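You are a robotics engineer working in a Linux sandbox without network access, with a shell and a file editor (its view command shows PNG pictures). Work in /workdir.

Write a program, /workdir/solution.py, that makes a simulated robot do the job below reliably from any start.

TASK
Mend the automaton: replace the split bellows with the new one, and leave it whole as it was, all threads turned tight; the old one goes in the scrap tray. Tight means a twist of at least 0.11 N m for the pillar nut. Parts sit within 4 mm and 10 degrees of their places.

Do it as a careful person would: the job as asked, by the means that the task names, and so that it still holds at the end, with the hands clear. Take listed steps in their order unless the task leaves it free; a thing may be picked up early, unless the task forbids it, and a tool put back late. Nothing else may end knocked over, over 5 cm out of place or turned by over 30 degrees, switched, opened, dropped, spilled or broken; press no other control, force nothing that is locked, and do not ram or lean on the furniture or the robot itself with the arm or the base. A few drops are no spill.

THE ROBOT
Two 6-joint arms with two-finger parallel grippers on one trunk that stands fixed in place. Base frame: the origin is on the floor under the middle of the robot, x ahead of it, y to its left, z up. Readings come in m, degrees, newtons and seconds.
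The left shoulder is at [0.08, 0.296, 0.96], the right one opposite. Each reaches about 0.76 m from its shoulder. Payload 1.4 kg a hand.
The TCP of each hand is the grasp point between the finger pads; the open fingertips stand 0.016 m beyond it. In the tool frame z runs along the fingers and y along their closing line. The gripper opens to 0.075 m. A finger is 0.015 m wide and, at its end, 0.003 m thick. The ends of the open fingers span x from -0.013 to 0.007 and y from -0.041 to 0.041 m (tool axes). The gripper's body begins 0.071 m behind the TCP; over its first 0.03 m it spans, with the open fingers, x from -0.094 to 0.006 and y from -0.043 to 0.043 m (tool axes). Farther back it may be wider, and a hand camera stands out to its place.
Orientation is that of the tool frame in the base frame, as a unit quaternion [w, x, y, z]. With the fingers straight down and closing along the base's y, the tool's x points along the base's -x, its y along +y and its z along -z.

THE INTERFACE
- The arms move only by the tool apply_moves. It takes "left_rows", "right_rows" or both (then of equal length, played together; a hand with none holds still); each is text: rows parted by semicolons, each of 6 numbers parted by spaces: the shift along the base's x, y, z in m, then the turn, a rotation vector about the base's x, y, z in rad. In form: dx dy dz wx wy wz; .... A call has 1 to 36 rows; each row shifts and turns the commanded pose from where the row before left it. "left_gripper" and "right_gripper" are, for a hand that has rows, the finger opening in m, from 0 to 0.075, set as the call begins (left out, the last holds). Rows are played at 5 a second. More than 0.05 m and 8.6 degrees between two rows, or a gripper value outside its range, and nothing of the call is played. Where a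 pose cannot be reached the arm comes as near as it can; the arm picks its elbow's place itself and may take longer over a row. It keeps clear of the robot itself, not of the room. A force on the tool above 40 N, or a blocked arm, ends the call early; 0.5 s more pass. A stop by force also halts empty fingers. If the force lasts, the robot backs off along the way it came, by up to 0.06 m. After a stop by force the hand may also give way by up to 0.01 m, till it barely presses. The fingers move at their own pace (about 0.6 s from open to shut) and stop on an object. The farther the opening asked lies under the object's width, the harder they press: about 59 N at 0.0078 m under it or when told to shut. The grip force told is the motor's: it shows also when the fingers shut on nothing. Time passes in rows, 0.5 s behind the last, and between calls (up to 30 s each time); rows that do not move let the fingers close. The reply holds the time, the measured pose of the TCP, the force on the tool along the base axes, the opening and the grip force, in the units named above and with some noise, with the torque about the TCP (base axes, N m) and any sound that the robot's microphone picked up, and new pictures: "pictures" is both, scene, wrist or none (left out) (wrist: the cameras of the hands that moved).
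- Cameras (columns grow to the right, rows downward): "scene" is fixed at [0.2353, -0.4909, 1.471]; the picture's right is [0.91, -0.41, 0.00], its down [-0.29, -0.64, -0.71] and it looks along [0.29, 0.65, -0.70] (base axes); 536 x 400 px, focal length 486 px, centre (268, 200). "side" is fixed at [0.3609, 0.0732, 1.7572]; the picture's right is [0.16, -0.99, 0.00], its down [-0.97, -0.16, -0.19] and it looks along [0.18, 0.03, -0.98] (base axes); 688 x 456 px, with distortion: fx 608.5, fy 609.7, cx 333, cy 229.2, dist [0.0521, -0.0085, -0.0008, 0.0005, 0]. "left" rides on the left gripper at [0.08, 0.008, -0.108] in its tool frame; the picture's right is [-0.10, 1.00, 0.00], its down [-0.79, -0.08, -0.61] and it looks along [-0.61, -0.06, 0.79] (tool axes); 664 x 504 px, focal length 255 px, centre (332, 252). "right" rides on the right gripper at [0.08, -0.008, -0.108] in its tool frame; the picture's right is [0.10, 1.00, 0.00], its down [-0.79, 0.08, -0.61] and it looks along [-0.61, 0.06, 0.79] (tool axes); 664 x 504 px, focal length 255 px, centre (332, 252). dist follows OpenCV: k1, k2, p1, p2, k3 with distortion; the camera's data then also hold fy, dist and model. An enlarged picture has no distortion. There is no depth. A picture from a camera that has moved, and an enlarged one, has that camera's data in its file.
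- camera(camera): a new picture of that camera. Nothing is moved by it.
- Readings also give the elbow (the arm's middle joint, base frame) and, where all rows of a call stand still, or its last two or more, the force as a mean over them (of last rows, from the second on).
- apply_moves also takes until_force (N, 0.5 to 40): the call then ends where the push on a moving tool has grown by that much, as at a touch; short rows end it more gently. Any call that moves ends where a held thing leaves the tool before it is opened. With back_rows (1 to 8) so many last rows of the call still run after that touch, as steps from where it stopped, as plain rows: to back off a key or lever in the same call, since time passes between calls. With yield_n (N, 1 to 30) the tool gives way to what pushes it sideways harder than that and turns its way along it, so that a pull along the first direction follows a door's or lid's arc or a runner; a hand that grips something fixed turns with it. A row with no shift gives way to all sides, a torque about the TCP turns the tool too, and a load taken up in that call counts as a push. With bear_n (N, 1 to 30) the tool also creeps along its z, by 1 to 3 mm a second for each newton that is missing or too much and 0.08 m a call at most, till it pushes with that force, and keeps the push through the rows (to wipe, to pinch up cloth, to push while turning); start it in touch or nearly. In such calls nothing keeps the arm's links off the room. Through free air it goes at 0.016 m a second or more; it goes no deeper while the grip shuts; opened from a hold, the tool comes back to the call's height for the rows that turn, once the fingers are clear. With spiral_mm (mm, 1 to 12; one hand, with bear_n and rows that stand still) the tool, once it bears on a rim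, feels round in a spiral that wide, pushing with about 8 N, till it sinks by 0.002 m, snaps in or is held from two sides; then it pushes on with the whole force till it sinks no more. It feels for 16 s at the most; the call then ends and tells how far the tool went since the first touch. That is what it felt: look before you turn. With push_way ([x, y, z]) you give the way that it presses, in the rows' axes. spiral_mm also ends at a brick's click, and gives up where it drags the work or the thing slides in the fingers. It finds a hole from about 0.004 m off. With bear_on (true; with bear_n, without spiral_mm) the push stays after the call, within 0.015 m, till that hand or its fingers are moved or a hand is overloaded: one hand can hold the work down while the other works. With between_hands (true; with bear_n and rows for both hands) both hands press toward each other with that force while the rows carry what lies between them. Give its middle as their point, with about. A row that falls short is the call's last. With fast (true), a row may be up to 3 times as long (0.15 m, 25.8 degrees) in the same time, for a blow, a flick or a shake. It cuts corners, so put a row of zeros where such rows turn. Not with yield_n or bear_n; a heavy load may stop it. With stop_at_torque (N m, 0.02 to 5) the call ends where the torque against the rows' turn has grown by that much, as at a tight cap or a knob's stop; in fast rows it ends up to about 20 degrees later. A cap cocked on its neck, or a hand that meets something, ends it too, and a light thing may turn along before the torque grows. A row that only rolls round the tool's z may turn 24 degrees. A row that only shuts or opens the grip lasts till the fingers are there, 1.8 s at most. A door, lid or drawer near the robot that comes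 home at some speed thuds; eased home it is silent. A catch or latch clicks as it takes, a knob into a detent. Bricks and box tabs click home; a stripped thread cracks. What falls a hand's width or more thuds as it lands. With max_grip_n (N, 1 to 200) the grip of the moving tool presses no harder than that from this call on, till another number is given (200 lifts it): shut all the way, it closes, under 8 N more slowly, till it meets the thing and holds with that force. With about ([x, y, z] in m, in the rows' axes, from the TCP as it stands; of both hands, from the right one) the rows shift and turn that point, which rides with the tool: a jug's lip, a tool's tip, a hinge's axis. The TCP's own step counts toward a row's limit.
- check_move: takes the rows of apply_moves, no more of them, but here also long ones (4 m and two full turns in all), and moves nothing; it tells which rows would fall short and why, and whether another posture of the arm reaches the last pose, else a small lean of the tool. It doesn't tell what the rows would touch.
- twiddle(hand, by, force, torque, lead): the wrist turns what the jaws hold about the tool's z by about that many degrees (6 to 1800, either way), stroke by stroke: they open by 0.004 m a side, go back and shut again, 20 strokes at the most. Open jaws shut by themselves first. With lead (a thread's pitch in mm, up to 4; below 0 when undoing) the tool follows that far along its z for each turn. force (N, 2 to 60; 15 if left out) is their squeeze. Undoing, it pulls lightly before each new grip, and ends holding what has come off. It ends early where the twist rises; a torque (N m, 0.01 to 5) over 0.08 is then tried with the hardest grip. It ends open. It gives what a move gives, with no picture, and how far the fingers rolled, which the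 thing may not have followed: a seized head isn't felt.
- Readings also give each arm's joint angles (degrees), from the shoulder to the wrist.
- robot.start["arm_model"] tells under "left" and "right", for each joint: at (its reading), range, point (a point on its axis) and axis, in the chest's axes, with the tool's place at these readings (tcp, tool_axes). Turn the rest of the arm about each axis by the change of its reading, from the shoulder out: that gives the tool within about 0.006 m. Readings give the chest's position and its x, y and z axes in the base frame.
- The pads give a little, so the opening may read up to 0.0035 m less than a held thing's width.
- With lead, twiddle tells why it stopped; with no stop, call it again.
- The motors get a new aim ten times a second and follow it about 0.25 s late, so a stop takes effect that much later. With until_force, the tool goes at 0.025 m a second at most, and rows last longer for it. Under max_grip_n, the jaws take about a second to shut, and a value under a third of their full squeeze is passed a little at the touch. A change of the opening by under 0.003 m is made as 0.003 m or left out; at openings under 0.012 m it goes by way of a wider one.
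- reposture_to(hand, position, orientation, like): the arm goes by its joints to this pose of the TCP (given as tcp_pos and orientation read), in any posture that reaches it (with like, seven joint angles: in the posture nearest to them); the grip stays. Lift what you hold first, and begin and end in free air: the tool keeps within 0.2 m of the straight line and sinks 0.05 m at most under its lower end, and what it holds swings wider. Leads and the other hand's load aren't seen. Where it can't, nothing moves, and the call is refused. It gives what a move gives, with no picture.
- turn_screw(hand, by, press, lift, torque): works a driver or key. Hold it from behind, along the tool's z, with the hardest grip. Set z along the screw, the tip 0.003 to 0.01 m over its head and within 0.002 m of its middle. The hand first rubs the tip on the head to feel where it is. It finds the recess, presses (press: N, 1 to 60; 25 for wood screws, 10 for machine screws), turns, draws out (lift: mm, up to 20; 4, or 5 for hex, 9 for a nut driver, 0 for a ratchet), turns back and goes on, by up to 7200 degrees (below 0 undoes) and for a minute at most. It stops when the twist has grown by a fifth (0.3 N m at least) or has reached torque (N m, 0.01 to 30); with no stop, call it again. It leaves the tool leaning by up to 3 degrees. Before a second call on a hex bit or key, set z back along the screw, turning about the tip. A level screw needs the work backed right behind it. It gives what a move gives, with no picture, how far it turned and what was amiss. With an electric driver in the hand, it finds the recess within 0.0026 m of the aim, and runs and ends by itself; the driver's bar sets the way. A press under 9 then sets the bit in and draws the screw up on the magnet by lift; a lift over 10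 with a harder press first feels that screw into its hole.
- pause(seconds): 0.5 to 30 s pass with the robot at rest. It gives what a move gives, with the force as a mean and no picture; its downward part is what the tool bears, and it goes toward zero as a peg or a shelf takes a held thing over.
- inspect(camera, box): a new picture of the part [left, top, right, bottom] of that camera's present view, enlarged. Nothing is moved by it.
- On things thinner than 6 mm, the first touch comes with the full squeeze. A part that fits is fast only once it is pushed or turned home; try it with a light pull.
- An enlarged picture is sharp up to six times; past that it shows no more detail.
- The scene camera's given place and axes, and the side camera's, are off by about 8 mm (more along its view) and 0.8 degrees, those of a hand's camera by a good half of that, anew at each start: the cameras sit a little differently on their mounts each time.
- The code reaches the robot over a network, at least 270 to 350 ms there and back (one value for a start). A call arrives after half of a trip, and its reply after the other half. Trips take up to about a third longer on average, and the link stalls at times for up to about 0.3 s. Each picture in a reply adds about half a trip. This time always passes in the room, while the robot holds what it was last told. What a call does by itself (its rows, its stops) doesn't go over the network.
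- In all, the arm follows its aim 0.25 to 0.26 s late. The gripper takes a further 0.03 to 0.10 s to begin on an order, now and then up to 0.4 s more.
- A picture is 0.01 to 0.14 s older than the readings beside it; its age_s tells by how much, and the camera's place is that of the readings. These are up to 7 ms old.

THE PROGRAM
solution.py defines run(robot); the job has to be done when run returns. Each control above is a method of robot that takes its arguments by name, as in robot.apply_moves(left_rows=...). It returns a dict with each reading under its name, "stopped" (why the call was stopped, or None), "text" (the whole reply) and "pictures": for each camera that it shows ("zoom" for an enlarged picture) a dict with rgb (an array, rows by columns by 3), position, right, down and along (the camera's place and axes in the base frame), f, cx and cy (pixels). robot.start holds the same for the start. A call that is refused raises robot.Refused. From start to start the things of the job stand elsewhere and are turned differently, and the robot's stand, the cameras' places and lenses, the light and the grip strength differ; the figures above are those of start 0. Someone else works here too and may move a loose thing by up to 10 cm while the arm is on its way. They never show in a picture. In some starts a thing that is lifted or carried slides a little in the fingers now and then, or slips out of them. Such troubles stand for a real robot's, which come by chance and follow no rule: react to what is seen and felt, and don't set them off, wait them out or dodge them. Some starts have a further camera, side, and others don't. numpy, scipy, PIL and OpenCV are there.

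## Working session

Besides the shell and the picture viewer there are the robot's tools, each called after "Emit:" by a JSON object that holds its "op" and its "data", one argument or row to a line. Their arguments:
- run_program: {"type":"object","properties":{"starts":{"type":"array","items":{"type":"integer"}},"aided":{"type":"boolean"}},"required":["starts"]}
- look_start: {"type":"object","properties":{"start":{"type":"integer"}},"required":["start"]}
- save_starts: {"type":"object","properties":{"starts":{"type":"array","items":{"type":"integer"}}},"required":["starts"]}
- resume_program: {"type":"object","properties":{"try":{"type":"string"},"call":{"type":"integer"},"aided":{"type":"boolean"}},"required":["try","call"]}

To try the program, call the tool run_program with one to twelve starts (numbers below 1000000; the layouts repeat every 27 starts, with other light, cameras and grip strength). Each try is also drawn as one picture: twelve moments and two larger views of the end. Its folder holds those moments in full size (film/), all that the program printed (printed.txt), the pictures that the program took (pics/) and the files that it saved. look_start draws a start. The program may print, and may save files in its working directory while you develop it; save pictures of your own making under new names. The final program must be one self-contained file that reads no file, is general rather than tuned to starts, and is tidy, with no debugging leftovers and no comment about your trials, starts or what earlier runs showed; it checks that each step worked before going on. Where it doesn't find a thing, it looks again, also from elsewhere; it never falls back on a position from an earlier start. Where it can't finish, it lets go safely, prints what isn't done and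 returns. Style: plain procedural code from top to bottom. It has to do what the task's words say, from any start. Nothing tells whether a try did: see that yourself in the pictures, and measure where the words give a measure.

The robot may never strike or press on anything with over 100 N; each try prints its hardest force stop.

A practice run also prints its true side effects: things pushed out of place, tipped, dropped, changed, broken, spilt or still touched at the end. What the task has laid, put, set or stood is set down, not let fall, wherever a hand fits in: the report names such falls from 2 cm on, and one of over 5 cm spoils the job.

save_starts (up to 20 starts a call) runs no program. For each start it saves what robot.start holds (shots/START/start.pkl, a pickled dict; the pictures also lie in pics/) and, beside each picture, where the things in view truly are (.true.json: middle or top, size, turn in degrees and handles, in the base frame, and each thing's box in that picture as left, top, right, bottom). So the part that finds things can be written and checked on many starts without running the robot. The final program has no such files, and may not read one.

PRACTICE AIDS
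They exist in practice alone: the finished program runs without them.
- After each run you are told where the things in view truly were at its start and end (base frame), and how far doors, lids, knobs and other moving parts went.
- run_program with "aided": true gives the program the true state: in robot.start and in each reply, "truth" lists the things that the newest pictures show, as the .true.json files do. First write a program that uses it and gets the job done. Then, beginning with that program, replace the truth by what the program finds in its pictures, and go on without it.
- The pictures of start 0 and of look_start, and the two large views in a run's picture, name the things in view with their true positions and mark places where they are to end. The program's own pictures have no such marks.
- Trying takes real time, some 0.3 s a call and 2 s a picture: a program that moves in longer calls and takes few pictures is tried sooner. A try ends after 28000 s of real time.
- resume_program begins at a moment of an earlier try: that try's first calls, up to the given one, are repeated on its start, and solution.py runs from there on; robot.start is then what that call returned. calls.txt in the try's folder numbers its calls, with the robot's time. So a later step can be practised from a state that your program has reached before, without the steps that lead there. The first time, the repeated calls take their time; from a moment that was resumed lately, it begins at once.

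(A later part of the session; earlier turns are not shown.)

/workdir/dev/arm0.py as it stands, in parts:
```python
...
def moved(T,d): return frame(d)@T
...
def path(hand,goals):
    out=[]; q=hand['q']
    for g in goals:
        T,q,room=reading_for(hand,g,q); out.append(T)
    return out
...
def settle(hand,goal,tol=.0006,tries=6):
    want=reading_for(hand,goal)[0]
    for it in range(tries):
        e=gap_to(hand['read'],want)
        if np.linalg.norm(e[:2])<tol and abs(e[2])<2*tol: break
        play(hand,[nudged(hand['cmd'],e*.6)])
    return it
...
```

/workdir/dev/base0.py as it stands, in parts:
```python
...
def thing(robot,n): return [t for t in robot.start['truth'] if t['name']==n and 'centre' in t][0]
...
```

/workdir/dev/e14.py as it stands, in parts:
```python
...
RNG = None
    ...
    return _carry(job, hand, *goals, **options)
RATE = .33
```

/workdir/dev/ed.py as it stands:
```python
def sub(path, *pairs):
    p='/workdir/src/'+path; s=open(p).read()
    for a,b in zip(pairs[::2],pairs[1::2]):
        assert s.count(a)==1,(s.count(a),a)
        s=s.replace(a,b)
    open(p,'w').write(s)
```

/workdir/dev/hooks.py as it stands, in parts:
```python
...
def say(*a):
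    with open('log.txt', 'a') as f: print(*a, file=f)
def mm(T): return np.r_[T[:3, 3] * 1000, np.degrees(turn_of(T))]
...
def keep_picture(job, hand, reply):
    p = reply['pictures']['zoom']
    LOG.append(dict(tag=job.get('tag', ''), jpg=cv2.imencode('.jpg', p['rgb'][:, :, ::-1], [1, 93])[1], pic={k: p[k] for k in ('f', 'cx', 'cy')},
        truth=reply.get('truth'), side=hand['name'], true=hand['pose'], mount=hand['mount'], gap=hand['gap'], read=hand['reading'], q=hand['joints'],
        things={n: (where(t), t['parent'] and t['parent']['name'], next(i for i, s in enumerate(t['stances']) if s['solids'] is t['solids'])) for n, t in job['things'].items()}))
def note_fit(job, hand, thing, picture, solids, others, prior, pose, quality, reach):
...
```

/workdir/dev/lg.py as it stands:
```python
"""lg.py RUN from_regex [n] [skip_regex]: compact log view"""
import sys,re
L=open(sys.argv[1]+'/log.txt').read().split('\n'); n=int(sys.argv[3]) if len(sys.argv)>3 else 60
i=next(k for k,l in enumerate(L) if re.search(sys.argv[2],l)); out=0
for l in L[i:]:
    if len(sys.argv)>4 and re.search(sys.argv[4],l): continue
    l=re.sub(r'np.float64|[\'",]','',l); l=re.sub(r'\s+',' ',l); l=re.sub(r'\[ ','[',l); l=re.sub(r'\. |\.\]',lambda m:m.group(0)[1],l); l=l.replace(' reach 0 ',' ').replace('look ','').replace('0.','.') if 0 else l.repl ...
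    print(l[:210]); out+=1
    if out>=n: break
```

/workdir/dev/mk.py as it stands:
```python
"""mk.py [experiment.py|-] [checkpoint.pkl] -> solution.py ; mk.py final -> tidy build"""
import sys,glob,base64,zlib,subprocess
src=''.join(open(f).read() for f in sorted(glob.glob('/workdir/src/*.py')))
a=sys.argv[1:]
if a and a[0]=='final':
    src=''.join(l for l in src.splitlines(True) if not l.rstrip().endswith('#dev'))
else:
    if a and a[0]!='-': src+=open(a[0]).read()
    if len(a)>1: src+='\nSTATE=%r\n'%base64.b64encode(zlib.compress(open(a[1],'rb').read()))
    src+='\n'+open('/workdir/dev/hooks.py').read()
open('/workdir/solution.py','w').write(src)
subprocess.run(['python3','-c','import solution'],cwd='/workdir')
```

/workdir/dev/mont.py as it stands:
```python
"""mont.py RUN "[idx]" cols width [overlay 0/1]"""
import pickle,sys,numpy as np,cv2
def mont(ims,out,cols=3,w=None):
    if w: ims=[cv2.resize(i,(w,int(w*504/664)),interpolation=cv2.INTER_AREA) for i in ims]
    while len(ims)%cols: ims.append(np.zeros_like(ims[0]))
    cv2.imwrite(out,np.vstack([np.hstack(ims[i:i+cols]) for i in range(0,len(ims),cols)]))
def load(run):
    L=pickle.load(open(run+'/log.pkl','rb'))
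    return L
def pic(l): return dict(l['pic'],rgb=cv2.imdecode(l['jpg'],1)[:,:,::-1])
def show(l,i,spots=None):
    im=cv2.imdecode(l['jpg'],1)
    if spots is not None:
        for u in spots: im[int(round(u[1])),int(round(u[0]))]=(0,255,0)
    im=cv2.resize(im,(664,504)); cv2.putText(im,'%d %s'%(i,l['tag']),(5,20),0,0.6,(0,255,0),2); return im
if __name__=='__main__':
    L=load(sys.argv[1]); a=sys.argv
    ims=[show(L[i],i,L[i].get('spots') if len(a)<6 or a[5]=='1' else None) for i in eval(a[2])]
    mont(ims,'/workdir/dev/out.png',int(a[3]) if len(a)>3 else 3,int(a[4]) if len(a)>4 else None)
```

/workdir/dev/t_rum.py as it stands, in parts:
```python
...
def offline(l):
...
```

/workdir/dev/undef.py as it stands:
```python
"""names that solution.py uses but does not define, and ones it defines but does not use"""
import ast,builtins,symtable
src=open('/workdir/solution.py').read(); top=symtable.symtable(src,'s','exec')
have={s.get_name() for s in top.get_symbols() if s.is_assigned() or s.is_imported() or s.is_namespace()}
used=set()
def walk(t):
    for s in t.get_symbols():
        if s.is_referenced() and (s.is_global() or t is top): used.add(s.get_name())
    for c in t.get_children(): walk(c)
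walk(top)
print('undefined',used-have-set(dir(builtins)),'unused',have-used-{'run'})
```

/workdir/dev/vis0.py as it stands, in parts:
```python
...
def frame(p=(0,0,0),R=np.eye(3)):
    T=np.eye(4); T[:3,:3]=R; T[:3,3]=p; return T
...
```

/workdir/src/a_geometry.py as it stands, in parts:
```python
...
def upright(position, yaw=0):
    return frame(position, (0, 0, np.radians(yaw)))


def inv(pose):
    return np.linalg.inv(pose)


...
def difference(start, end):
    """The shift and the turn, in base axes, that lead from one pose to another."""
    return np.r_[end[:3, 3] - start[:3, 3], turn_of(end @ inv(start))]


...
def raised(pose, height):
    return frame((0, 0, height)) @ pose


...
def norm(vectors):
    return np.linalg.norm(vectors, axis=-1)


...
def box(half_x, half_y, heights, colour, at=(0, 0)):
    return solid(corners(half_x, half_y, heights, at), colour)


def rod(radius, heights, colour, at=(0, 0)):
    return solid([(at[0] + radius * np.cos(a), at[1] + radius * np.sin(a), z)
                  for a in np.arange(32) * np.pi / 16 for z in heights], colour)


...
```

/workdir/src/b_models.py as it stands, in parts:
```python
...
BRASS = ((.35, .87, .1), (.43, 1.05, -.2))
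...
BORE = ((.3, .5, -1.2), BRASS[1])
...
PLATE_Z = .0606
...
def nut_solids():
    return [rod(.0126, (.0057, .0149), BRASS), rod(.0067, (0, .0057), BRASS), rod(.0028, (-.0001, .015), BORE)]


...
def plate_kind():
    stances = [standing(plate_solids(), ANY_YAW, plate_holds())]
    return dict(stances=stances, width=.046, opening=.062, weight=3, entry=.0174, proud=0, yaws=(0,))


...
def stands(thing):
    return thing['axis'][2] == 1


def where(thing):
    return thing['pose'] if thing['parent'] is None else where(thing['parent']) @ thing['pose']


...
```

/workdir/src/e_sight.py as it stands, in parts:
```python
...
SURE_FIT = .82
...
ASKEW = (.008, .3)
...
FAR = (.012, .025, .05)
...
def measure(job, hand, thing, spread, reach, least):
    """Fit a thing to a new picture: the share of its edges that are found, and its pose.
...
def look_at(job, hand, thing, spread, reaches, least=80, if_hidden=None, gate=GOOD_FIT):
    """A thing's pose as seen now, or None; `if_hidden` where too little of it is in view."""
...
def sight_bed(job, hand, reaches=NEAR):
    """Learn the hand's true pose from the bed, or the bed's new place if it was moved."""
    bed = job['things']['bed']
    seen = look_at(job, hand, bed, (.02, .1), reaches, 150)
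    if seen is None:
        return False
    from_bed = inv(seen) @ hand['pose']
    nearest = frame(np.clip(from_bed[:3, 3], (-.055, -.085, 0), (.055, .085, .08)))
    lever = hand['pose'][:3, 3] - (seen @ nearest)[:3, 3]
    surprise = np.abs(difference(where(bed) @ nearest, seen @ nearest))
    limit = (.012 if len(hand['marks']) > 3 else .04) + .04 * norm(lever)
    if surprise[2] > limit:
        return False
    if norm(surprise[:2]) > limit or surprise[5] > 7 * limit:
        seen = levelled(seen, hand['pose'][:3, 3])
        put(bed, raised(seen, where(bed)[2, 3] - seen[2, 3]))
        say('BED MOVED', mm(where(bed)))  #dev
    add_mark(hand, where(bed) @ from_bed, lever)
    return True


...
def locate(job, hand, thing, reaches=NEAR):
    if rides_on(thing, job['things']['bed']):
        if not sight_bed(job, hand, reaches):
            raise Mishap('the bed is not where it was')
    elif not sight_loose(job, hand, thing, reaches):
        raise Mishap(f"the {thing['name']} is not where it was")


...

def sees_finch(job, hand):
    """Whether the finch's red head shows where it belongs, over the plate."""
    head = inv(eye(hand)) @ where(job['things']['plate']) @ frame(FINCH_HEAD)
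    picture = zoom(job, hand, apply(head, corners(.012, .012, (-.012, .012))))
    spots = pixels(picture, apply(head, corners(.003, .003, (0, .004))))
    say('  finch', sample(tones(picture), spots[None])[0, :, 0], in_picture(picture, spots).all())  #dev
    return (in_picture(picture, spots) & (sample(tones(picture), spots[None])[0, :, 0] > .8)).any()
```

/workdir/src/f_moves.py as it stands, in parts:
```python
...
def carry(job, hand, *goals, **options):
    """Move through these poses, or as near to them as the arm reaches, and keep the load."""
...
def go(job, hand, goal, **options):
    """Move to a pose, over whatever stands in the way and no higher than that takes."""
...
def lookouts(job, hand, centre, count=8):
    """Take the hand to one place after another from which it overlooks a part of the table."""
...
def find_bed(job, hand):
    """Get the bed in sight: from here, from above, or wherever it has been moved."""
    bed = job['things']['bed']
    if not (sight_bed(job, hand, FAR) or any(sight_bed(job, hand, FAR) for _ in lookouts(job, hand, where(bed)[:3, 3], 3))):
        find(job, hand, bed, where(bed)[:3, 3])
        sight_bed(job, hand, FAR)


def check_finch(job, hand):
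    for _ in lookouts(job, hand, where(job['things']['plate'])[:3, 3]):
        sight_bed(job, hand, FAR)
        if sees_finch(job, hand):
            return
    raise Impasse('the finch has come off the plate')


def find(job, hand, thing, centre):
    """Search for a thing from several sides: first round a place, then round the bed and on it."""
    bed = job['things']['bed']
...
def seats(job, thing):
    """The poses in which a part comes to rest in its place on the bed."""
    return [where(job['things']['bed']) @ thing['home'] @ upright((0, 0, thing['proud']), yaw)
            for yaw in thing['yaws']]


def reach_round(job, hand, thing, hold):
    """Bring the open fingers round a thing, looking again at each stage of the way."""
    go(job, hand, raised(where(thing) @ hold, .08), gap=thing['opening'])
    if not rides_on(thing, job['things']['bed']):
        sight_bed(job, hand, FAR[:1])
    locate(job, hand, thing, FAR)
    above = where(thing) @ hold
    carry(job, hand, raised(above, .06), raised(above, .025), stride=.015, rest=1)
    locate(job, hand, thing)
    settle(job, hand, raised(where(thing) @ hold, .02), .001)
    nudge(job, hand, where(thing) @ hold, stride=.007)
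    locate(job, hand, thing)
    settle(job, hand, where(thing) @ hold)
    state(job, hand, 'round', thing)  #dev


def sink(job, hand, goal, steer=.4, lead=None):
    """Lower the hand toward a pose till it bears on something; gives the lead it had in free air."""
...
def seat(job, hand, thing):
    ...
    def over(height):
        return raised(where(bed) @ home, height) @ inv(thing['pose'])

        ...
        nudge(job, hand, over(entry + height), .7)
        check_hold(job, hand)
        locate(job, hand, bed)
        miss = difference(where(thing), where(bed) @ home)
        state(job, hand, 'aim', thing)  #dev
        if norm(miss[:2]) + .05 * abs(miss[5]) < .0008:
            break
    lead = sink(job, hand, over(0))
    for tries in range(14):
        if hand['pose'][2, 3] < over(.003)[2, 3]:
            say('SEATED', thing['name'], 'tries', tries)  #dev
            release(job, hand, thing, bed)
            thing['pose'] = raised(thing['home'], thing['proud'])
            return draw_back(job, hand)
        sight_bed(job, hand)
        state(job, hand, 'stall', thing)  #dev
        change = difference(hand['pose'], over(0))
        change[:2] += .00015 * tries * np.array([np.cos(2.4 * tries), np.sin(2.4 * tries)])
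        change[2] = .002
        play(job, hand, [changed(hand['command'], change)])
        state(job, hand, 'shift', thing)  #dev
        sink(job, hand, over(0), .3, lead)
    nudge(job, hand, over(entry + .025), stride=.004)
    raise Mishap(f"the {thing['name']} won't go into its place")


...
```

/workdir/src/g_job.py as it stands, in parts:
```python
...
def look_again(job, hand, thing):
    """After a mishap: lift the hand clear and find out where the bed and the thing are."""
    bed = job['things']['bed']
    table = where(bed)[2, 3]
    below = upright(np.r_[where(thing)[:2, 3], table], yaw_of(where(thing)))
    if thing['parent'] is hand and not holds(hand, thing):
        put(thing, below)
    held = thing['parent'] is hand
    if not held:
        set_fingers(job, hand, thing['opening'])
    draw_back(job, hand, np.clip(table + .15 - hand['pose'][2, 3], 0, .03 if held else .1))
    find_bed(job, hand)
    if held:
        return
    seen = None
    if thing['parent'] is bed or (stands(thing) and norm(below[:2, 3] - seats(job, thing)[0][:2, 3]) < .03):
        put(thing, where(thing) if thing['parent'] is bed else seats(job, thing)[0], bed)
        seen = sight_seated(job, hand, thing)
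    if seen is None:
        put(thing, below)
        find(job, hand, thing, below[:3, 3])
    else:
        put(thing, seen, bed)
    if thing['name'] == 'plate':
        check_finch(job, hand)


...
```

```bash
cd /workdir && cp -r src dev/src_023 && python3 - <<'E'
import sys; sys.path.insert(0,'dev')
from ed import sub
sub('b_models.py',"rod(.0126, (.0057, .0149), BRASS), rod(.0067, (0, .0057), BRASS), rod(.0028, (-.0001, .015), BORE)","rod(.0127, (.0055, .015), BRASS), rod(.0067, (0, .0055), BRASS), rod(.0029, (-.0001, .0151), BORE)")
sub('e_sight.py','''    """Learn the hand's true pose from the bed, or the bed's new place if it was moved."""
    bed = job['things']['bed']
    seen = look_at(job, hand, bed, (.02, .1), reaches, 150)
''','''    """Learn the hand's true pose from the bed, or the bed's new place if it was moved.

    A held plate hides the pillars, and the flat base alone tells little about its roll.
    """
    bed = job['things']['bed']
    roll = .004 if job['things']['plate']['parent'] is hand else .1
    seen = look_at(job, hand, bed, (.02, .02, .02, .1, roll, .1), reaches, 150)
''')
sub('f_moves.py','''    for tries in range(14):''','''    for tries in range(16):''',
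'''        change = difference(hand['pose'], over(0))
        change[:2] += .00015 * tries * np.array([np.cos(2.4 * tries), np.sin(2.4 * tries)])
        change[2] = .002
''','''        aim = frame(.00017 * tries * np.array([np.cos(tries), np.sin(tries), 0])) @ over(0)
        change = difference(hand['pose'], aim)
        change[2] = .002 + .002 * (tries % 2)
''',"sink(job, hand, over(0), .3, lead)","sink(job, hand, aim, .3, lead)",
'''def check_finch(job, hand):
    for _ in lookouts(job, hand, where(job['things']['plate'])[:3, 3]):
        sight_bed(job, hand, FAR)
        if sees_finch(job, hand):
            return
''','''def check_finch(job, hand):
    """Make sure that the finch is on the plate; its head also tells which way round the plate lies."""
    plate = job['things']['plate']
    for _ in lookouts(job, hand, where(plate)[:3, 3]):
        sight_bed(job, hand, FAR)
        for _ in range(2):
            if sees_finch(job, hand):
                return
            plate['pose'] = plate['pose'] @ upright((0, 0, 0), 0 if plate['parent'] else 180)
''')
E
for s in 54 56; do python3 dev/lg.py runs/023_start$s "FAKE DROP plate" 24 "comb|go h" | cut -c1-150; done
```

```text
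FAKE DROP plate 9 [0 2 93 1 0 -0]
 lift t 565.6 pinch [2.3 29.9 104.6] yaw 90 lag [3.2 -1.1 6.7] F [1.1 -1.1 -0.6] Tz 0.0 gap 0.0616 thing [2.2 -0.7 100.4 -0.7 -0.5 -0.2] 
MISHAP the plate has slipped out of the fingers
 TR [(top plate [0.529 0.14 0.809] -90.0 0) (movement [0.529 0.139 0.779] -90.0 0)]
===== lay_aside plate 565.6
 #69 l bed q 0.69 reach 0.012 [-0.6 -0.4 2.9 -0.1 -0.2 -0.2]
 #70 l bed q 0.69 reach 0.025 [-0.1 -0.4 4 -0.1 -0.5 -0.2]
 #71 l bed q 0.70 reach 0.05 [-0.2 -0.6 3.9 -0.1 -0.5 -0.3]
 #72 l bed q 0.63 reach 0.012 [0.9 -2.6 0 0.4 0 0.6]
 #73 l bed q 0.63 reach 0.025 [1 -2 0.1 0.3 0.1 0.5]
 #74 l bed q 0.64 reach 0.05 [2.2 -0.8 0.6 -0 0.4 0.4]
 #75 l bed q 0.55 reach 0.012 [-10.9 -2.4 0.4 0.4 -2.7 0.5]
 #76 l bed q 0.56 reach 0.025 [-7.5 -2.4 0.3 0.4 -1.8 0.5]
 #77 l bed q 0.57 reach 0.05 [-2.1 -0.2 -1.5 -0.2 -0.7 0.1]
 #78 l bed q 0.34 reach 0.012 [9.5 2.5 -20.1 -0.2 1.2 0.2]
 #79 l bed q 0.34 reach 0.025 [5.8 1.1 -19.9 0.1 0.2 0.4]
 #80 l bed q 0.37 reach 0.05 [3.6 -5.4 -31.1 0.8 -0.7 0.9]
 #83 l bed q 0.62 reach 0.015 [0.3 -4.9 0 0.4 0.1 2.5]
 #85 l bed q 0.34 reach 0.015 [12.1 -4.6 -7.5 0.7 0.4 2.7]
 #89 l bed q 0.56 reach 0.015 [-14.6 -2.4 0.1 0.2 -2.4 2.4]
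 #95 l bed q 0.60 reach 0.015 [0.6 -4.7 0.3 0.2 0.2 2.4]
 #97 l bed q 0.29 reach 0.015 [-4.9 -35.1 15.7 2.6 1.3 3.8]
 #100 l bed q 0.55 reach 0.015 [-13.9 -2.7 0.3 0.3 -2.1 2.4]
 #104 l bed q 0.41 reach 0.015 [23 -4.7 18.9 0.6 5.5 1.5]
FAKE DROP plate 9 [1 -1 94 -0 -0 -0]
 lift t 580.0 pinch [1.6 -9.9 95.9] yaw -90 lag [2.6 -0.4 6.7] F [2.0 -1.8 -1.2] Tz -0.01 gap 0.0616 thing [1.6 -0.7 93.9 0 -0.2 -0.3] 
MISHAP the plate has slipped out of the fingers
 TR [(top plate [0.428 0.04 0.809] -89.0 0) (movement [0.428 0.039 0.779] -90.0 0)]
===== lay_aside plate 580.0
 #63 l bed q 0.69 reach 0.012 [-0.4 0.7 0.1 0.1 -0.6 0.1]
 #64 l bed q 0.69 reach 0.025 [0.4 0.9 0.2 -0 -0.3 0.1]
 #65 l bed q 0.68 reach 0.05 [0.1 0.8 0.2 0 -0.4 0.1]
 #66 l bed q 0.73 reach 0.012 [1.2 -0.6 0.6 0.4 0.1 -0.2]
 #67 l bed q 0.71 reach 0.005 [4.7 -1.9 0.9 0.6 1.3 0 ]
 #68 l bed q 0.72 reach 0.015 [4.2 -2.4 1 0.7 1.2 0.1]
 #69 l bed q 0.72 reach 0.005 [5.9 -2 0.9 0.5 1.5 0.1]
 #70 l bed q 0.72 reach 0.015 [4.6 -1.7 0.6 0.4 1.2 0 ]
 #71 l bed q 0.68 reach 0.005 [0.5 3.8 -3.5 -0.8 -0.8 -0.4]
 #72 l bed q 0.70 reach 0.015 [0.1 3.7 -3.7 -0.8 -0.9 -0.4]
 #73 l bed q 0.78 reach 0.005 [1.3 -2.2 1.6 0.5 0.1 0 ]
 #74 l plate q 0.57 reach 0.005 [4.5 1.9 -1.9 8.8 0.9 5.8]
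 #75 l plate q 0.59 reach 0.015 [3.2 1.8 -1.2 9.2 -1.5 5.9]
 #76 l plate q 0.66 reach 0.005 [7.1 1 -7.1 5.8 -5.2 3 ]
 #77 l plate q 0.67 reach 0.015 [8.4 0.9 -8.3 5.1 -4.1 2.6]
 TR [(top plate [0.433 0.039 0.823] -91.0 32) (movement [0.428 0.039 0.779] -90.0 0)]
 #78 l bed q 0.73 reach 0.012 [1.6 -0.2 0.2 0.1 0.4 -0.2]
 #81 l bed q 0.60 reach 0.012 [0.1 2.1 -2.5 -0.6 -0.7 -0.3]
 #82 l bed q 0.63 reach 0.025 [-0.2 2 -2.5 -0.5 -0.8 -0.3]
```

```bash
cd /workdir && python3 - <<'E'
import sys; sys.path.insert(0,'dev')
from mont import *
A=load('runs/023_start54'); B=load('runs/023_start56')
mont([show(A[i],i) for i in (69,72,75)]+[show(B[i],i) for i in (63,66,73)],'dev/out.png',3,500)
E
```

```text
(no output)
```

View /workdir/dev/out.png

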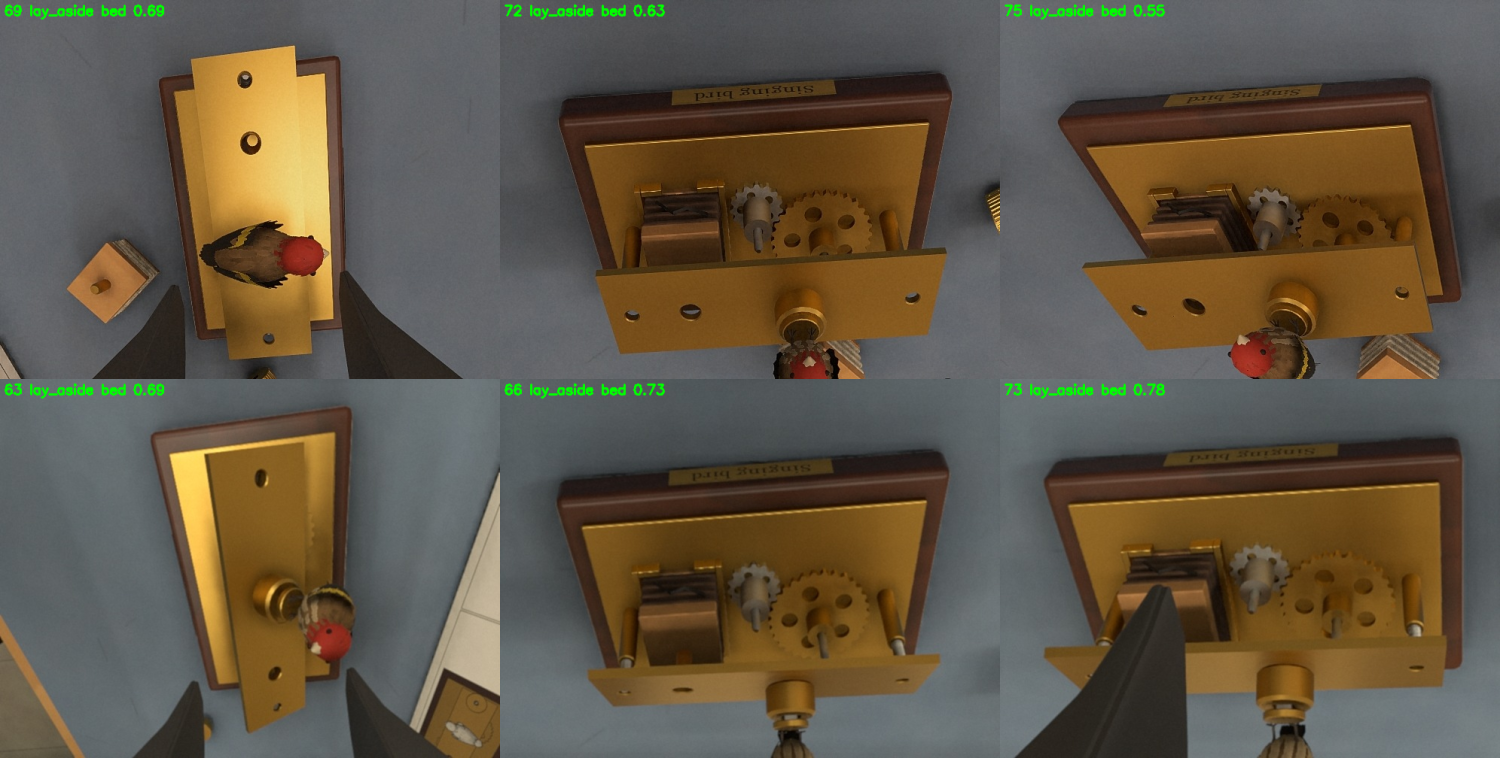

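```bash
cd /workdir && python3 - <<'E'
import sys; sys.path.insert(0,'dev')
from ed import sub
sub('e_sight.py','''def sees_finch(job, hand):''','''def spot_plate_on_bed(job, hand):
    """Look for the plate where it may have fallen back: in its place, or perched on the studs."""
    bed, plate = job['things']['bed'], job['things']['plate']
    known = dict(plate)
    plate.update(solids=[box(.033, .08, (-.004, .035), None)], pose=plate['home'], parent=bed)
    sees_bed, best = sight_bed(job, hand, FAR), SURE_FIT
    plate.update(plate['stances'][0])
    for share, roll in ((0, 0), (.5, 0), (1, 0), (1, -.3), (1, .3), (1, -.6), (1, .6)) * sees_bed:
        plate['pose'] = raised(plate['home'], share * plate['entry']) @ frame(turn=(0, roll, 0))
        quality, seen = measure(job, hand, plate, ASKEW, .01, 200)
        if quality > best:
            best, known = quality, dict(plate, pose=inv(where(bed)) @ seen)
    plate.update(known)
    return best > SURE_FIT


def sees_finch(job, hand):''')
sub('f_moves.py','''    go(job, hand, raised(where(thing) @ hold, .08), gap=thing['opening'])
''','''    go(job, hand, where(thing) @ raised(hold, .08), gap=thing['opening'])
''','''    above = where(thing) @ hold
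    carry(job, hand, raised(above, .06), raised(above, .025), stride=.015, rest=1)
    locate(job, hand, thing)
    settle(job, hand, raised(where(thing) @ hold, .02), .001)
''','''    carry(job, hand, *[where(thing) @ raised(hold, height) for height in (.06, .025)], stride=.015, rest=1)
    locate(job, hand, thing)
    settle(job, hand, where(thing) @ raised(hold, .02), .001)
''')
s=open('dev/hooks.py').read()
s=s.replace("next(i for i, s in enumerate(t['stances']) if s['solids'] is t['solids'])) for n, t","next((i for i, s in enumerate(t['stances']) if s['solids'] is t['solids']), 0)) for n, t")
open('dev/hooks.py','w').write(s)
E
python3 dev/mk.py - && cd dev && cat > t_perch.py <<'E'
from t_rum import *
solution.note_fit=lambda job,hand,thing,p,S,O,prior,pose,q,r: print(thing['name'][0],'%.2f'%q,end=' ')
def add_mark(hand,true,lever): hand['pose']=true
solution.add_mark=add_mark
for run,idx in ((54,(69,72,75)),(56,(63,66,69,71,73)),(55,(2,))):
    L=load('/workdir/runs/023_start%d'%run)
    if run==55: idx=[i for i,l in enumerate(L[:20]) if l.get('thing')=='bed'][1:4]
    for i in idx:
        l=L[i]; job,hand=offline(l); T=job['things']; T['plate'].update(plate_kind(),home=frame((0,0,PLATE_Z))); T['plate'].update(T['plate']['stances'][0])
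        p=pic(l); solution.zoom=lambda *a:p
        print(run,i,end=' '); ok=spot_plate_on_bed(job,hand); print(ok,mm(inv(where(T['bed']))@where(T['plate'])).round(1))
E
python3 t_perch.py
```

```text
54 69 b 1.00 p -1.00 p -1.00 p -1.00 p -1.00 p -1.00 p -1.00 p -1.00 False [ 2.2 -0.7  0.  -0.   0.  -0.2]
54 72 b 0.92 p 0.91 p 0.91 p 0.91 p 0.91 p 0.91 p 0.64 p 0.44 True [ 0.1  2.9 79.1  0.   0.6  0.2]
54 75 b 0.86 p 0.81 p 0.82 p 0.82 p 0.82 p 0.83 p 0.82 p 0.42 True [-6.8  1.1 86.4  2.5 -4.5  1. ]
56 63 b 0.91 p -1.00 p -1.00 p -1.00 p 0.45 p -1.00 p 0.49 p 0.88 True [ 1.1 -0.6 73.5 -1.3 32.6 -0.8]
56 66 b 0.88 p 0.65 p 0.56 p 0.50 p 0.50 p 0.92 p 0.12 p 0.92 True [ 0.4 -0.7 76.9  1.7 32.6 -0.3]
56 69 b 0.92 p 0.65 p 0.64 p 0.54 p 0.49 p 0.91 p 0.18 p 0.91 True [ 0.6  0.4 77.   0.9 33.1 -1. ]
56 71 b 0.85 p 0.54 p 0.56 p 0.79 p 0.64 p 0.79 p 0.14 p 0.79 False [ 0.  -0.  60.6 -0.   0.   0. ]
56 73 b 0.96 p 0.71 p 0.68 p 0.59 p 0.67 p 0.87 p -1.00 p 0.87 True [-0.8  1.3 77.8 -0.  30.6 -1.6]
55 9 b 0.94 p 0.95 p 0.95 p 0.95 p 0.95 p 0.61 p -1.00 p 0.62 True [-2.1  1.4 63.2 -0.5  0.2 -0.1]
55 10 b 0.87 p 0.92 p 0.92 p 0.78 p 0.94 p 0.56 p 0.42 p 0.54 True [-0.8 -1.  61.3  2.2  0.4  1.3]
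55 12 b 0.93 p 0.83 p 0.85 p 0.63 p 0.85 p 0.38 p 0.19 p 0.43 True [-2.4  0.9 63.2  1.8  0.3  1.7]
```

```bash
cd /workdir && python3 - <<'E'
import sys; sys.path.insert(0,'dev')
from ed import sub
sub('g_job.py','''    find_bed(job, hand)
    if held:
        return
    seen = None
    if thing['parent'] is bed or (stands(thing) and norm(below[:2, 3] - seats(job, thing)[0][:2, 3]) < .03):
''','''    on_bed = thing['parent'] is bed or (stands(thing) and norm(below[:2, 3] - seats(job, thing)[0][:2, 3]) < .03)
    if thing['name'] == 'plate' and on_bed and not held:
        any(spot_plate_on_bed(job, hand) for _ in lookouts(job, hand, where(bed)[:3, 3], 3))
    find_bed(job, hand)
    if held:
        return
    seen = None
    if on_bed:
''')
E
python3 dev/lg.py runs/023_start66 "FAKE DROP new" 70 "comb|TR|^ +(lift|sink)" | cut -c1-130 | grep -B22 -A3 "stopped on its way"; echo; grep -n -B8 "can't be turned" runs/023_start73/log.txt | cut -c1-260
```

```text
FAKE DROP new bellows 1 [145 79 68 -3 -1 152]
MISHAP the new bellows has slipped out of the fingers
===== put_in new bellows 799.4
 #128 l bed q -1.00 reach 0.012 [0 0 -0 -0 0 -0]
 #129 l bed q -1.00 reach 0.025 [0 0 -0 -0 0 -0]
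 #130 l bed q -1.00 reach 0.05 [0 0 -0 -0 0 -0]
 go height 0.035
STOP None [left hand out of reach approached as far as the arm can: row 1 (row 1: the arm is stretched; short by 0.008 m and 0.0 d
MISHAP the left arm was stopped on its way
===== put_in new bellows 805.9
 #131 l bed q -1.00 reach 0.012 [0 -0 0 0 -0 0]
 #132 l bed q -1.00 reach 0.025 [0 -0 0 0 -0 0]

106-  #53 look l right nut q 0.98 reach 0.003 [-0.3 -0.   0.3  0.1 -0.4  0. ]
107-  rise 2.76 (thought 2.44)
108-    TR [('pillar nu', [0.422, 0.176, 0.747], 72.0, 0), ('pillar nu', [0.48, -0.022, 0.814], -72.0, 0), ('movement ', [0.48, 0.04, 0.779], -90.0, 0)]
109-  #54 look l bed q 0.96 reach 0.005 [-0.9 -0.1 -0.5 -0.  -0.2 -0.2]
110-  #55 look l right nut q 0.98 reach 0.003 [-0.4  0.   0.5 -0.  -0.4 -0. ]
111-  rise 5.42 (thought 4.89)
112-    TR [('pillar nu', [0.422, 0.176, 0.747], 72.0, 0), ('pillar nu', [0.481, -0.022, 0.816], -35.0, 0), ('movement ', [0.481, 0.04, 0.779], -90.0, 0)]
113-STOP stopped in row 10 (left hand): the held thing left the tool; the commanded pose is now the measured one []
114:MISHAP the right nut can't be turned
```

```bash
cd /workdir && grep -B14 -A6 "is not where it was" runs/023_start60/log.txt runs/023_start62/log.txt -h | grep -v "comb\|go h" | sed 's/  */ /g' | cut -c1-200
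```

```text
 #108 look r bed q 0.97 reach 0.012 [ 4.6 -4.2 -4.1 1.8 1.5 0.1]
 #111 look r tray q 0.97 reach 0.015 [-0.2 -1. 0. -1.5 -1.3 -4. ]
FOUND tray [ 459.46 -197.55 731.18 -0. 0. 115.96] [0. 0. 1.]
 TR [('movement ', [0.43, 0.09, 0.779], -90.0, 0)]
HOLD old bellows yaw -79 tilt 10 ease 1
 #112 look r bed q 0.94 reach 0.012 [ 1.6 0.4 2.5 -1.6 -0.4 0.2]
 #113 look r old bellows q 0.54 reach 0.012 [-7.2 -2.7 13. -1.8 -1.3 -0.2]
 #114 look r old bellows q 0.63 reach 0.025 [-7.2 -4.6 12.9 -4.1 -1.3 -0.2]
 #115 look r old bellows q 0.61 reach 0.05 [-7.5 -3.9 11.7 -3.2 -0.5 -0.2]
MISHAP the old bellows is not where it was
 TR [('split bel', [0.47, -0.045, 0.762], -168.0, 90), ('movement ', [0.43, 0.09, 0.779], -90.0, 0)]
===== scrap old bellows 792.9
 #116 look r bed q 0.94 reach 0.012 [-0. 0. -0.6 -0.3 -0. 0.3]
 #117 look r bed q 0.91 reach 0.012 [ 1.5 -2.2 -0.6 0.9 0.7 -0.1]
--
SEATED plate tries 0
 open t 960.3 pinch [-0.9 -9. 67.9] yaw -90 lag [ 1.2 0. -1.5] F [1.9, -1.1, 0.4] Tz 0.02 gap 0.0623 thing [-0.5 -0.1 61.9 -0.1 -0.2 -0.2] 
 #159 look l bed q 0.98 reach 0.005 [ 0.4 0.2 -0.3 0.1 0.1 0.1]
 #160 look l plate q 1.00 reach 0.005 [ 0. -0.1 -1.4 -1.2 -0.9 0. ]
CHECKPOINT 6 call 546 wall 1691
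===== screw_on left nut 962.1
HOLD left nut yaw 3 tilt 0 ease 1
===== fetch left nut 962.1
HOLD left nut yaw 3 tilt 0 ease 1
 #161 look l bed q 0.97 reach 0.012 [-11.5 0.4 -0.2 0.5 0.3 0.2]
 #162 look l left nut q 0.00 reach 0.012 [-0. 0. 0. 0. 0. 0.]
 #163 look l left nut q 0.11 reach 0.025 [29.9 3.7 3.5 -0. 1.1 0.8]
 #164 look l left nut q 0.66 reach 0.05 [40. 4.5 13.5 -0.3 1.1 -4.5]
MISHAP the left nut is not where it was
===== fetch left nut 974.7
 #165 look l bed q 0.98 reach 0.012 [ 1. -1.6 -2.1 -0.3 0.4 -0.1]
 #166 look l bed q 0.85 reach 0.012 [ 0.2 2.9 0.9 -0.1 -0.2 0.4]
```

```bash
cd /workdir && cp dev/e14.py dev/e15.py && sed -i 's/^RATE = .33/RATE = .25/' dev/e15.py && cat >> dev/e15.py <<'E'
_sight_load = sight_load
def sight_load(job, hand, thing):
    if 'nut' not in thing['name'] or job['tag'] != 'screw_on': return _sight_load(job, hand, thing)
    if thing.get('biased') is thing['pose']: thing['pose'] = thing['pose'] @ inv(thing['bias'])
    else:
        a = RNG.random() * 6.3; size = .0018 * (thing['name'] == 'right nut' and 'bias' not in thing)
        thing['bias'] = frame(size * np.array([np.cos(a), np.sin(a), 0])); say('BIAS', (where(thing)[:3, :3] @ thing['bias'][:3, 3] * 1000).round(1))
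    ok = _sight_load(job, hand, thing)
    thing['biased'] = thing['pose'] = thing['pose'] @ thing['bias']
    return ok
E
python3 dev/mk.py dev/e15.py && python3 dev/undef.py
```

```text
undefined {'T0', 'on_restore', 'STATE'} unused {'true_thing'}
```

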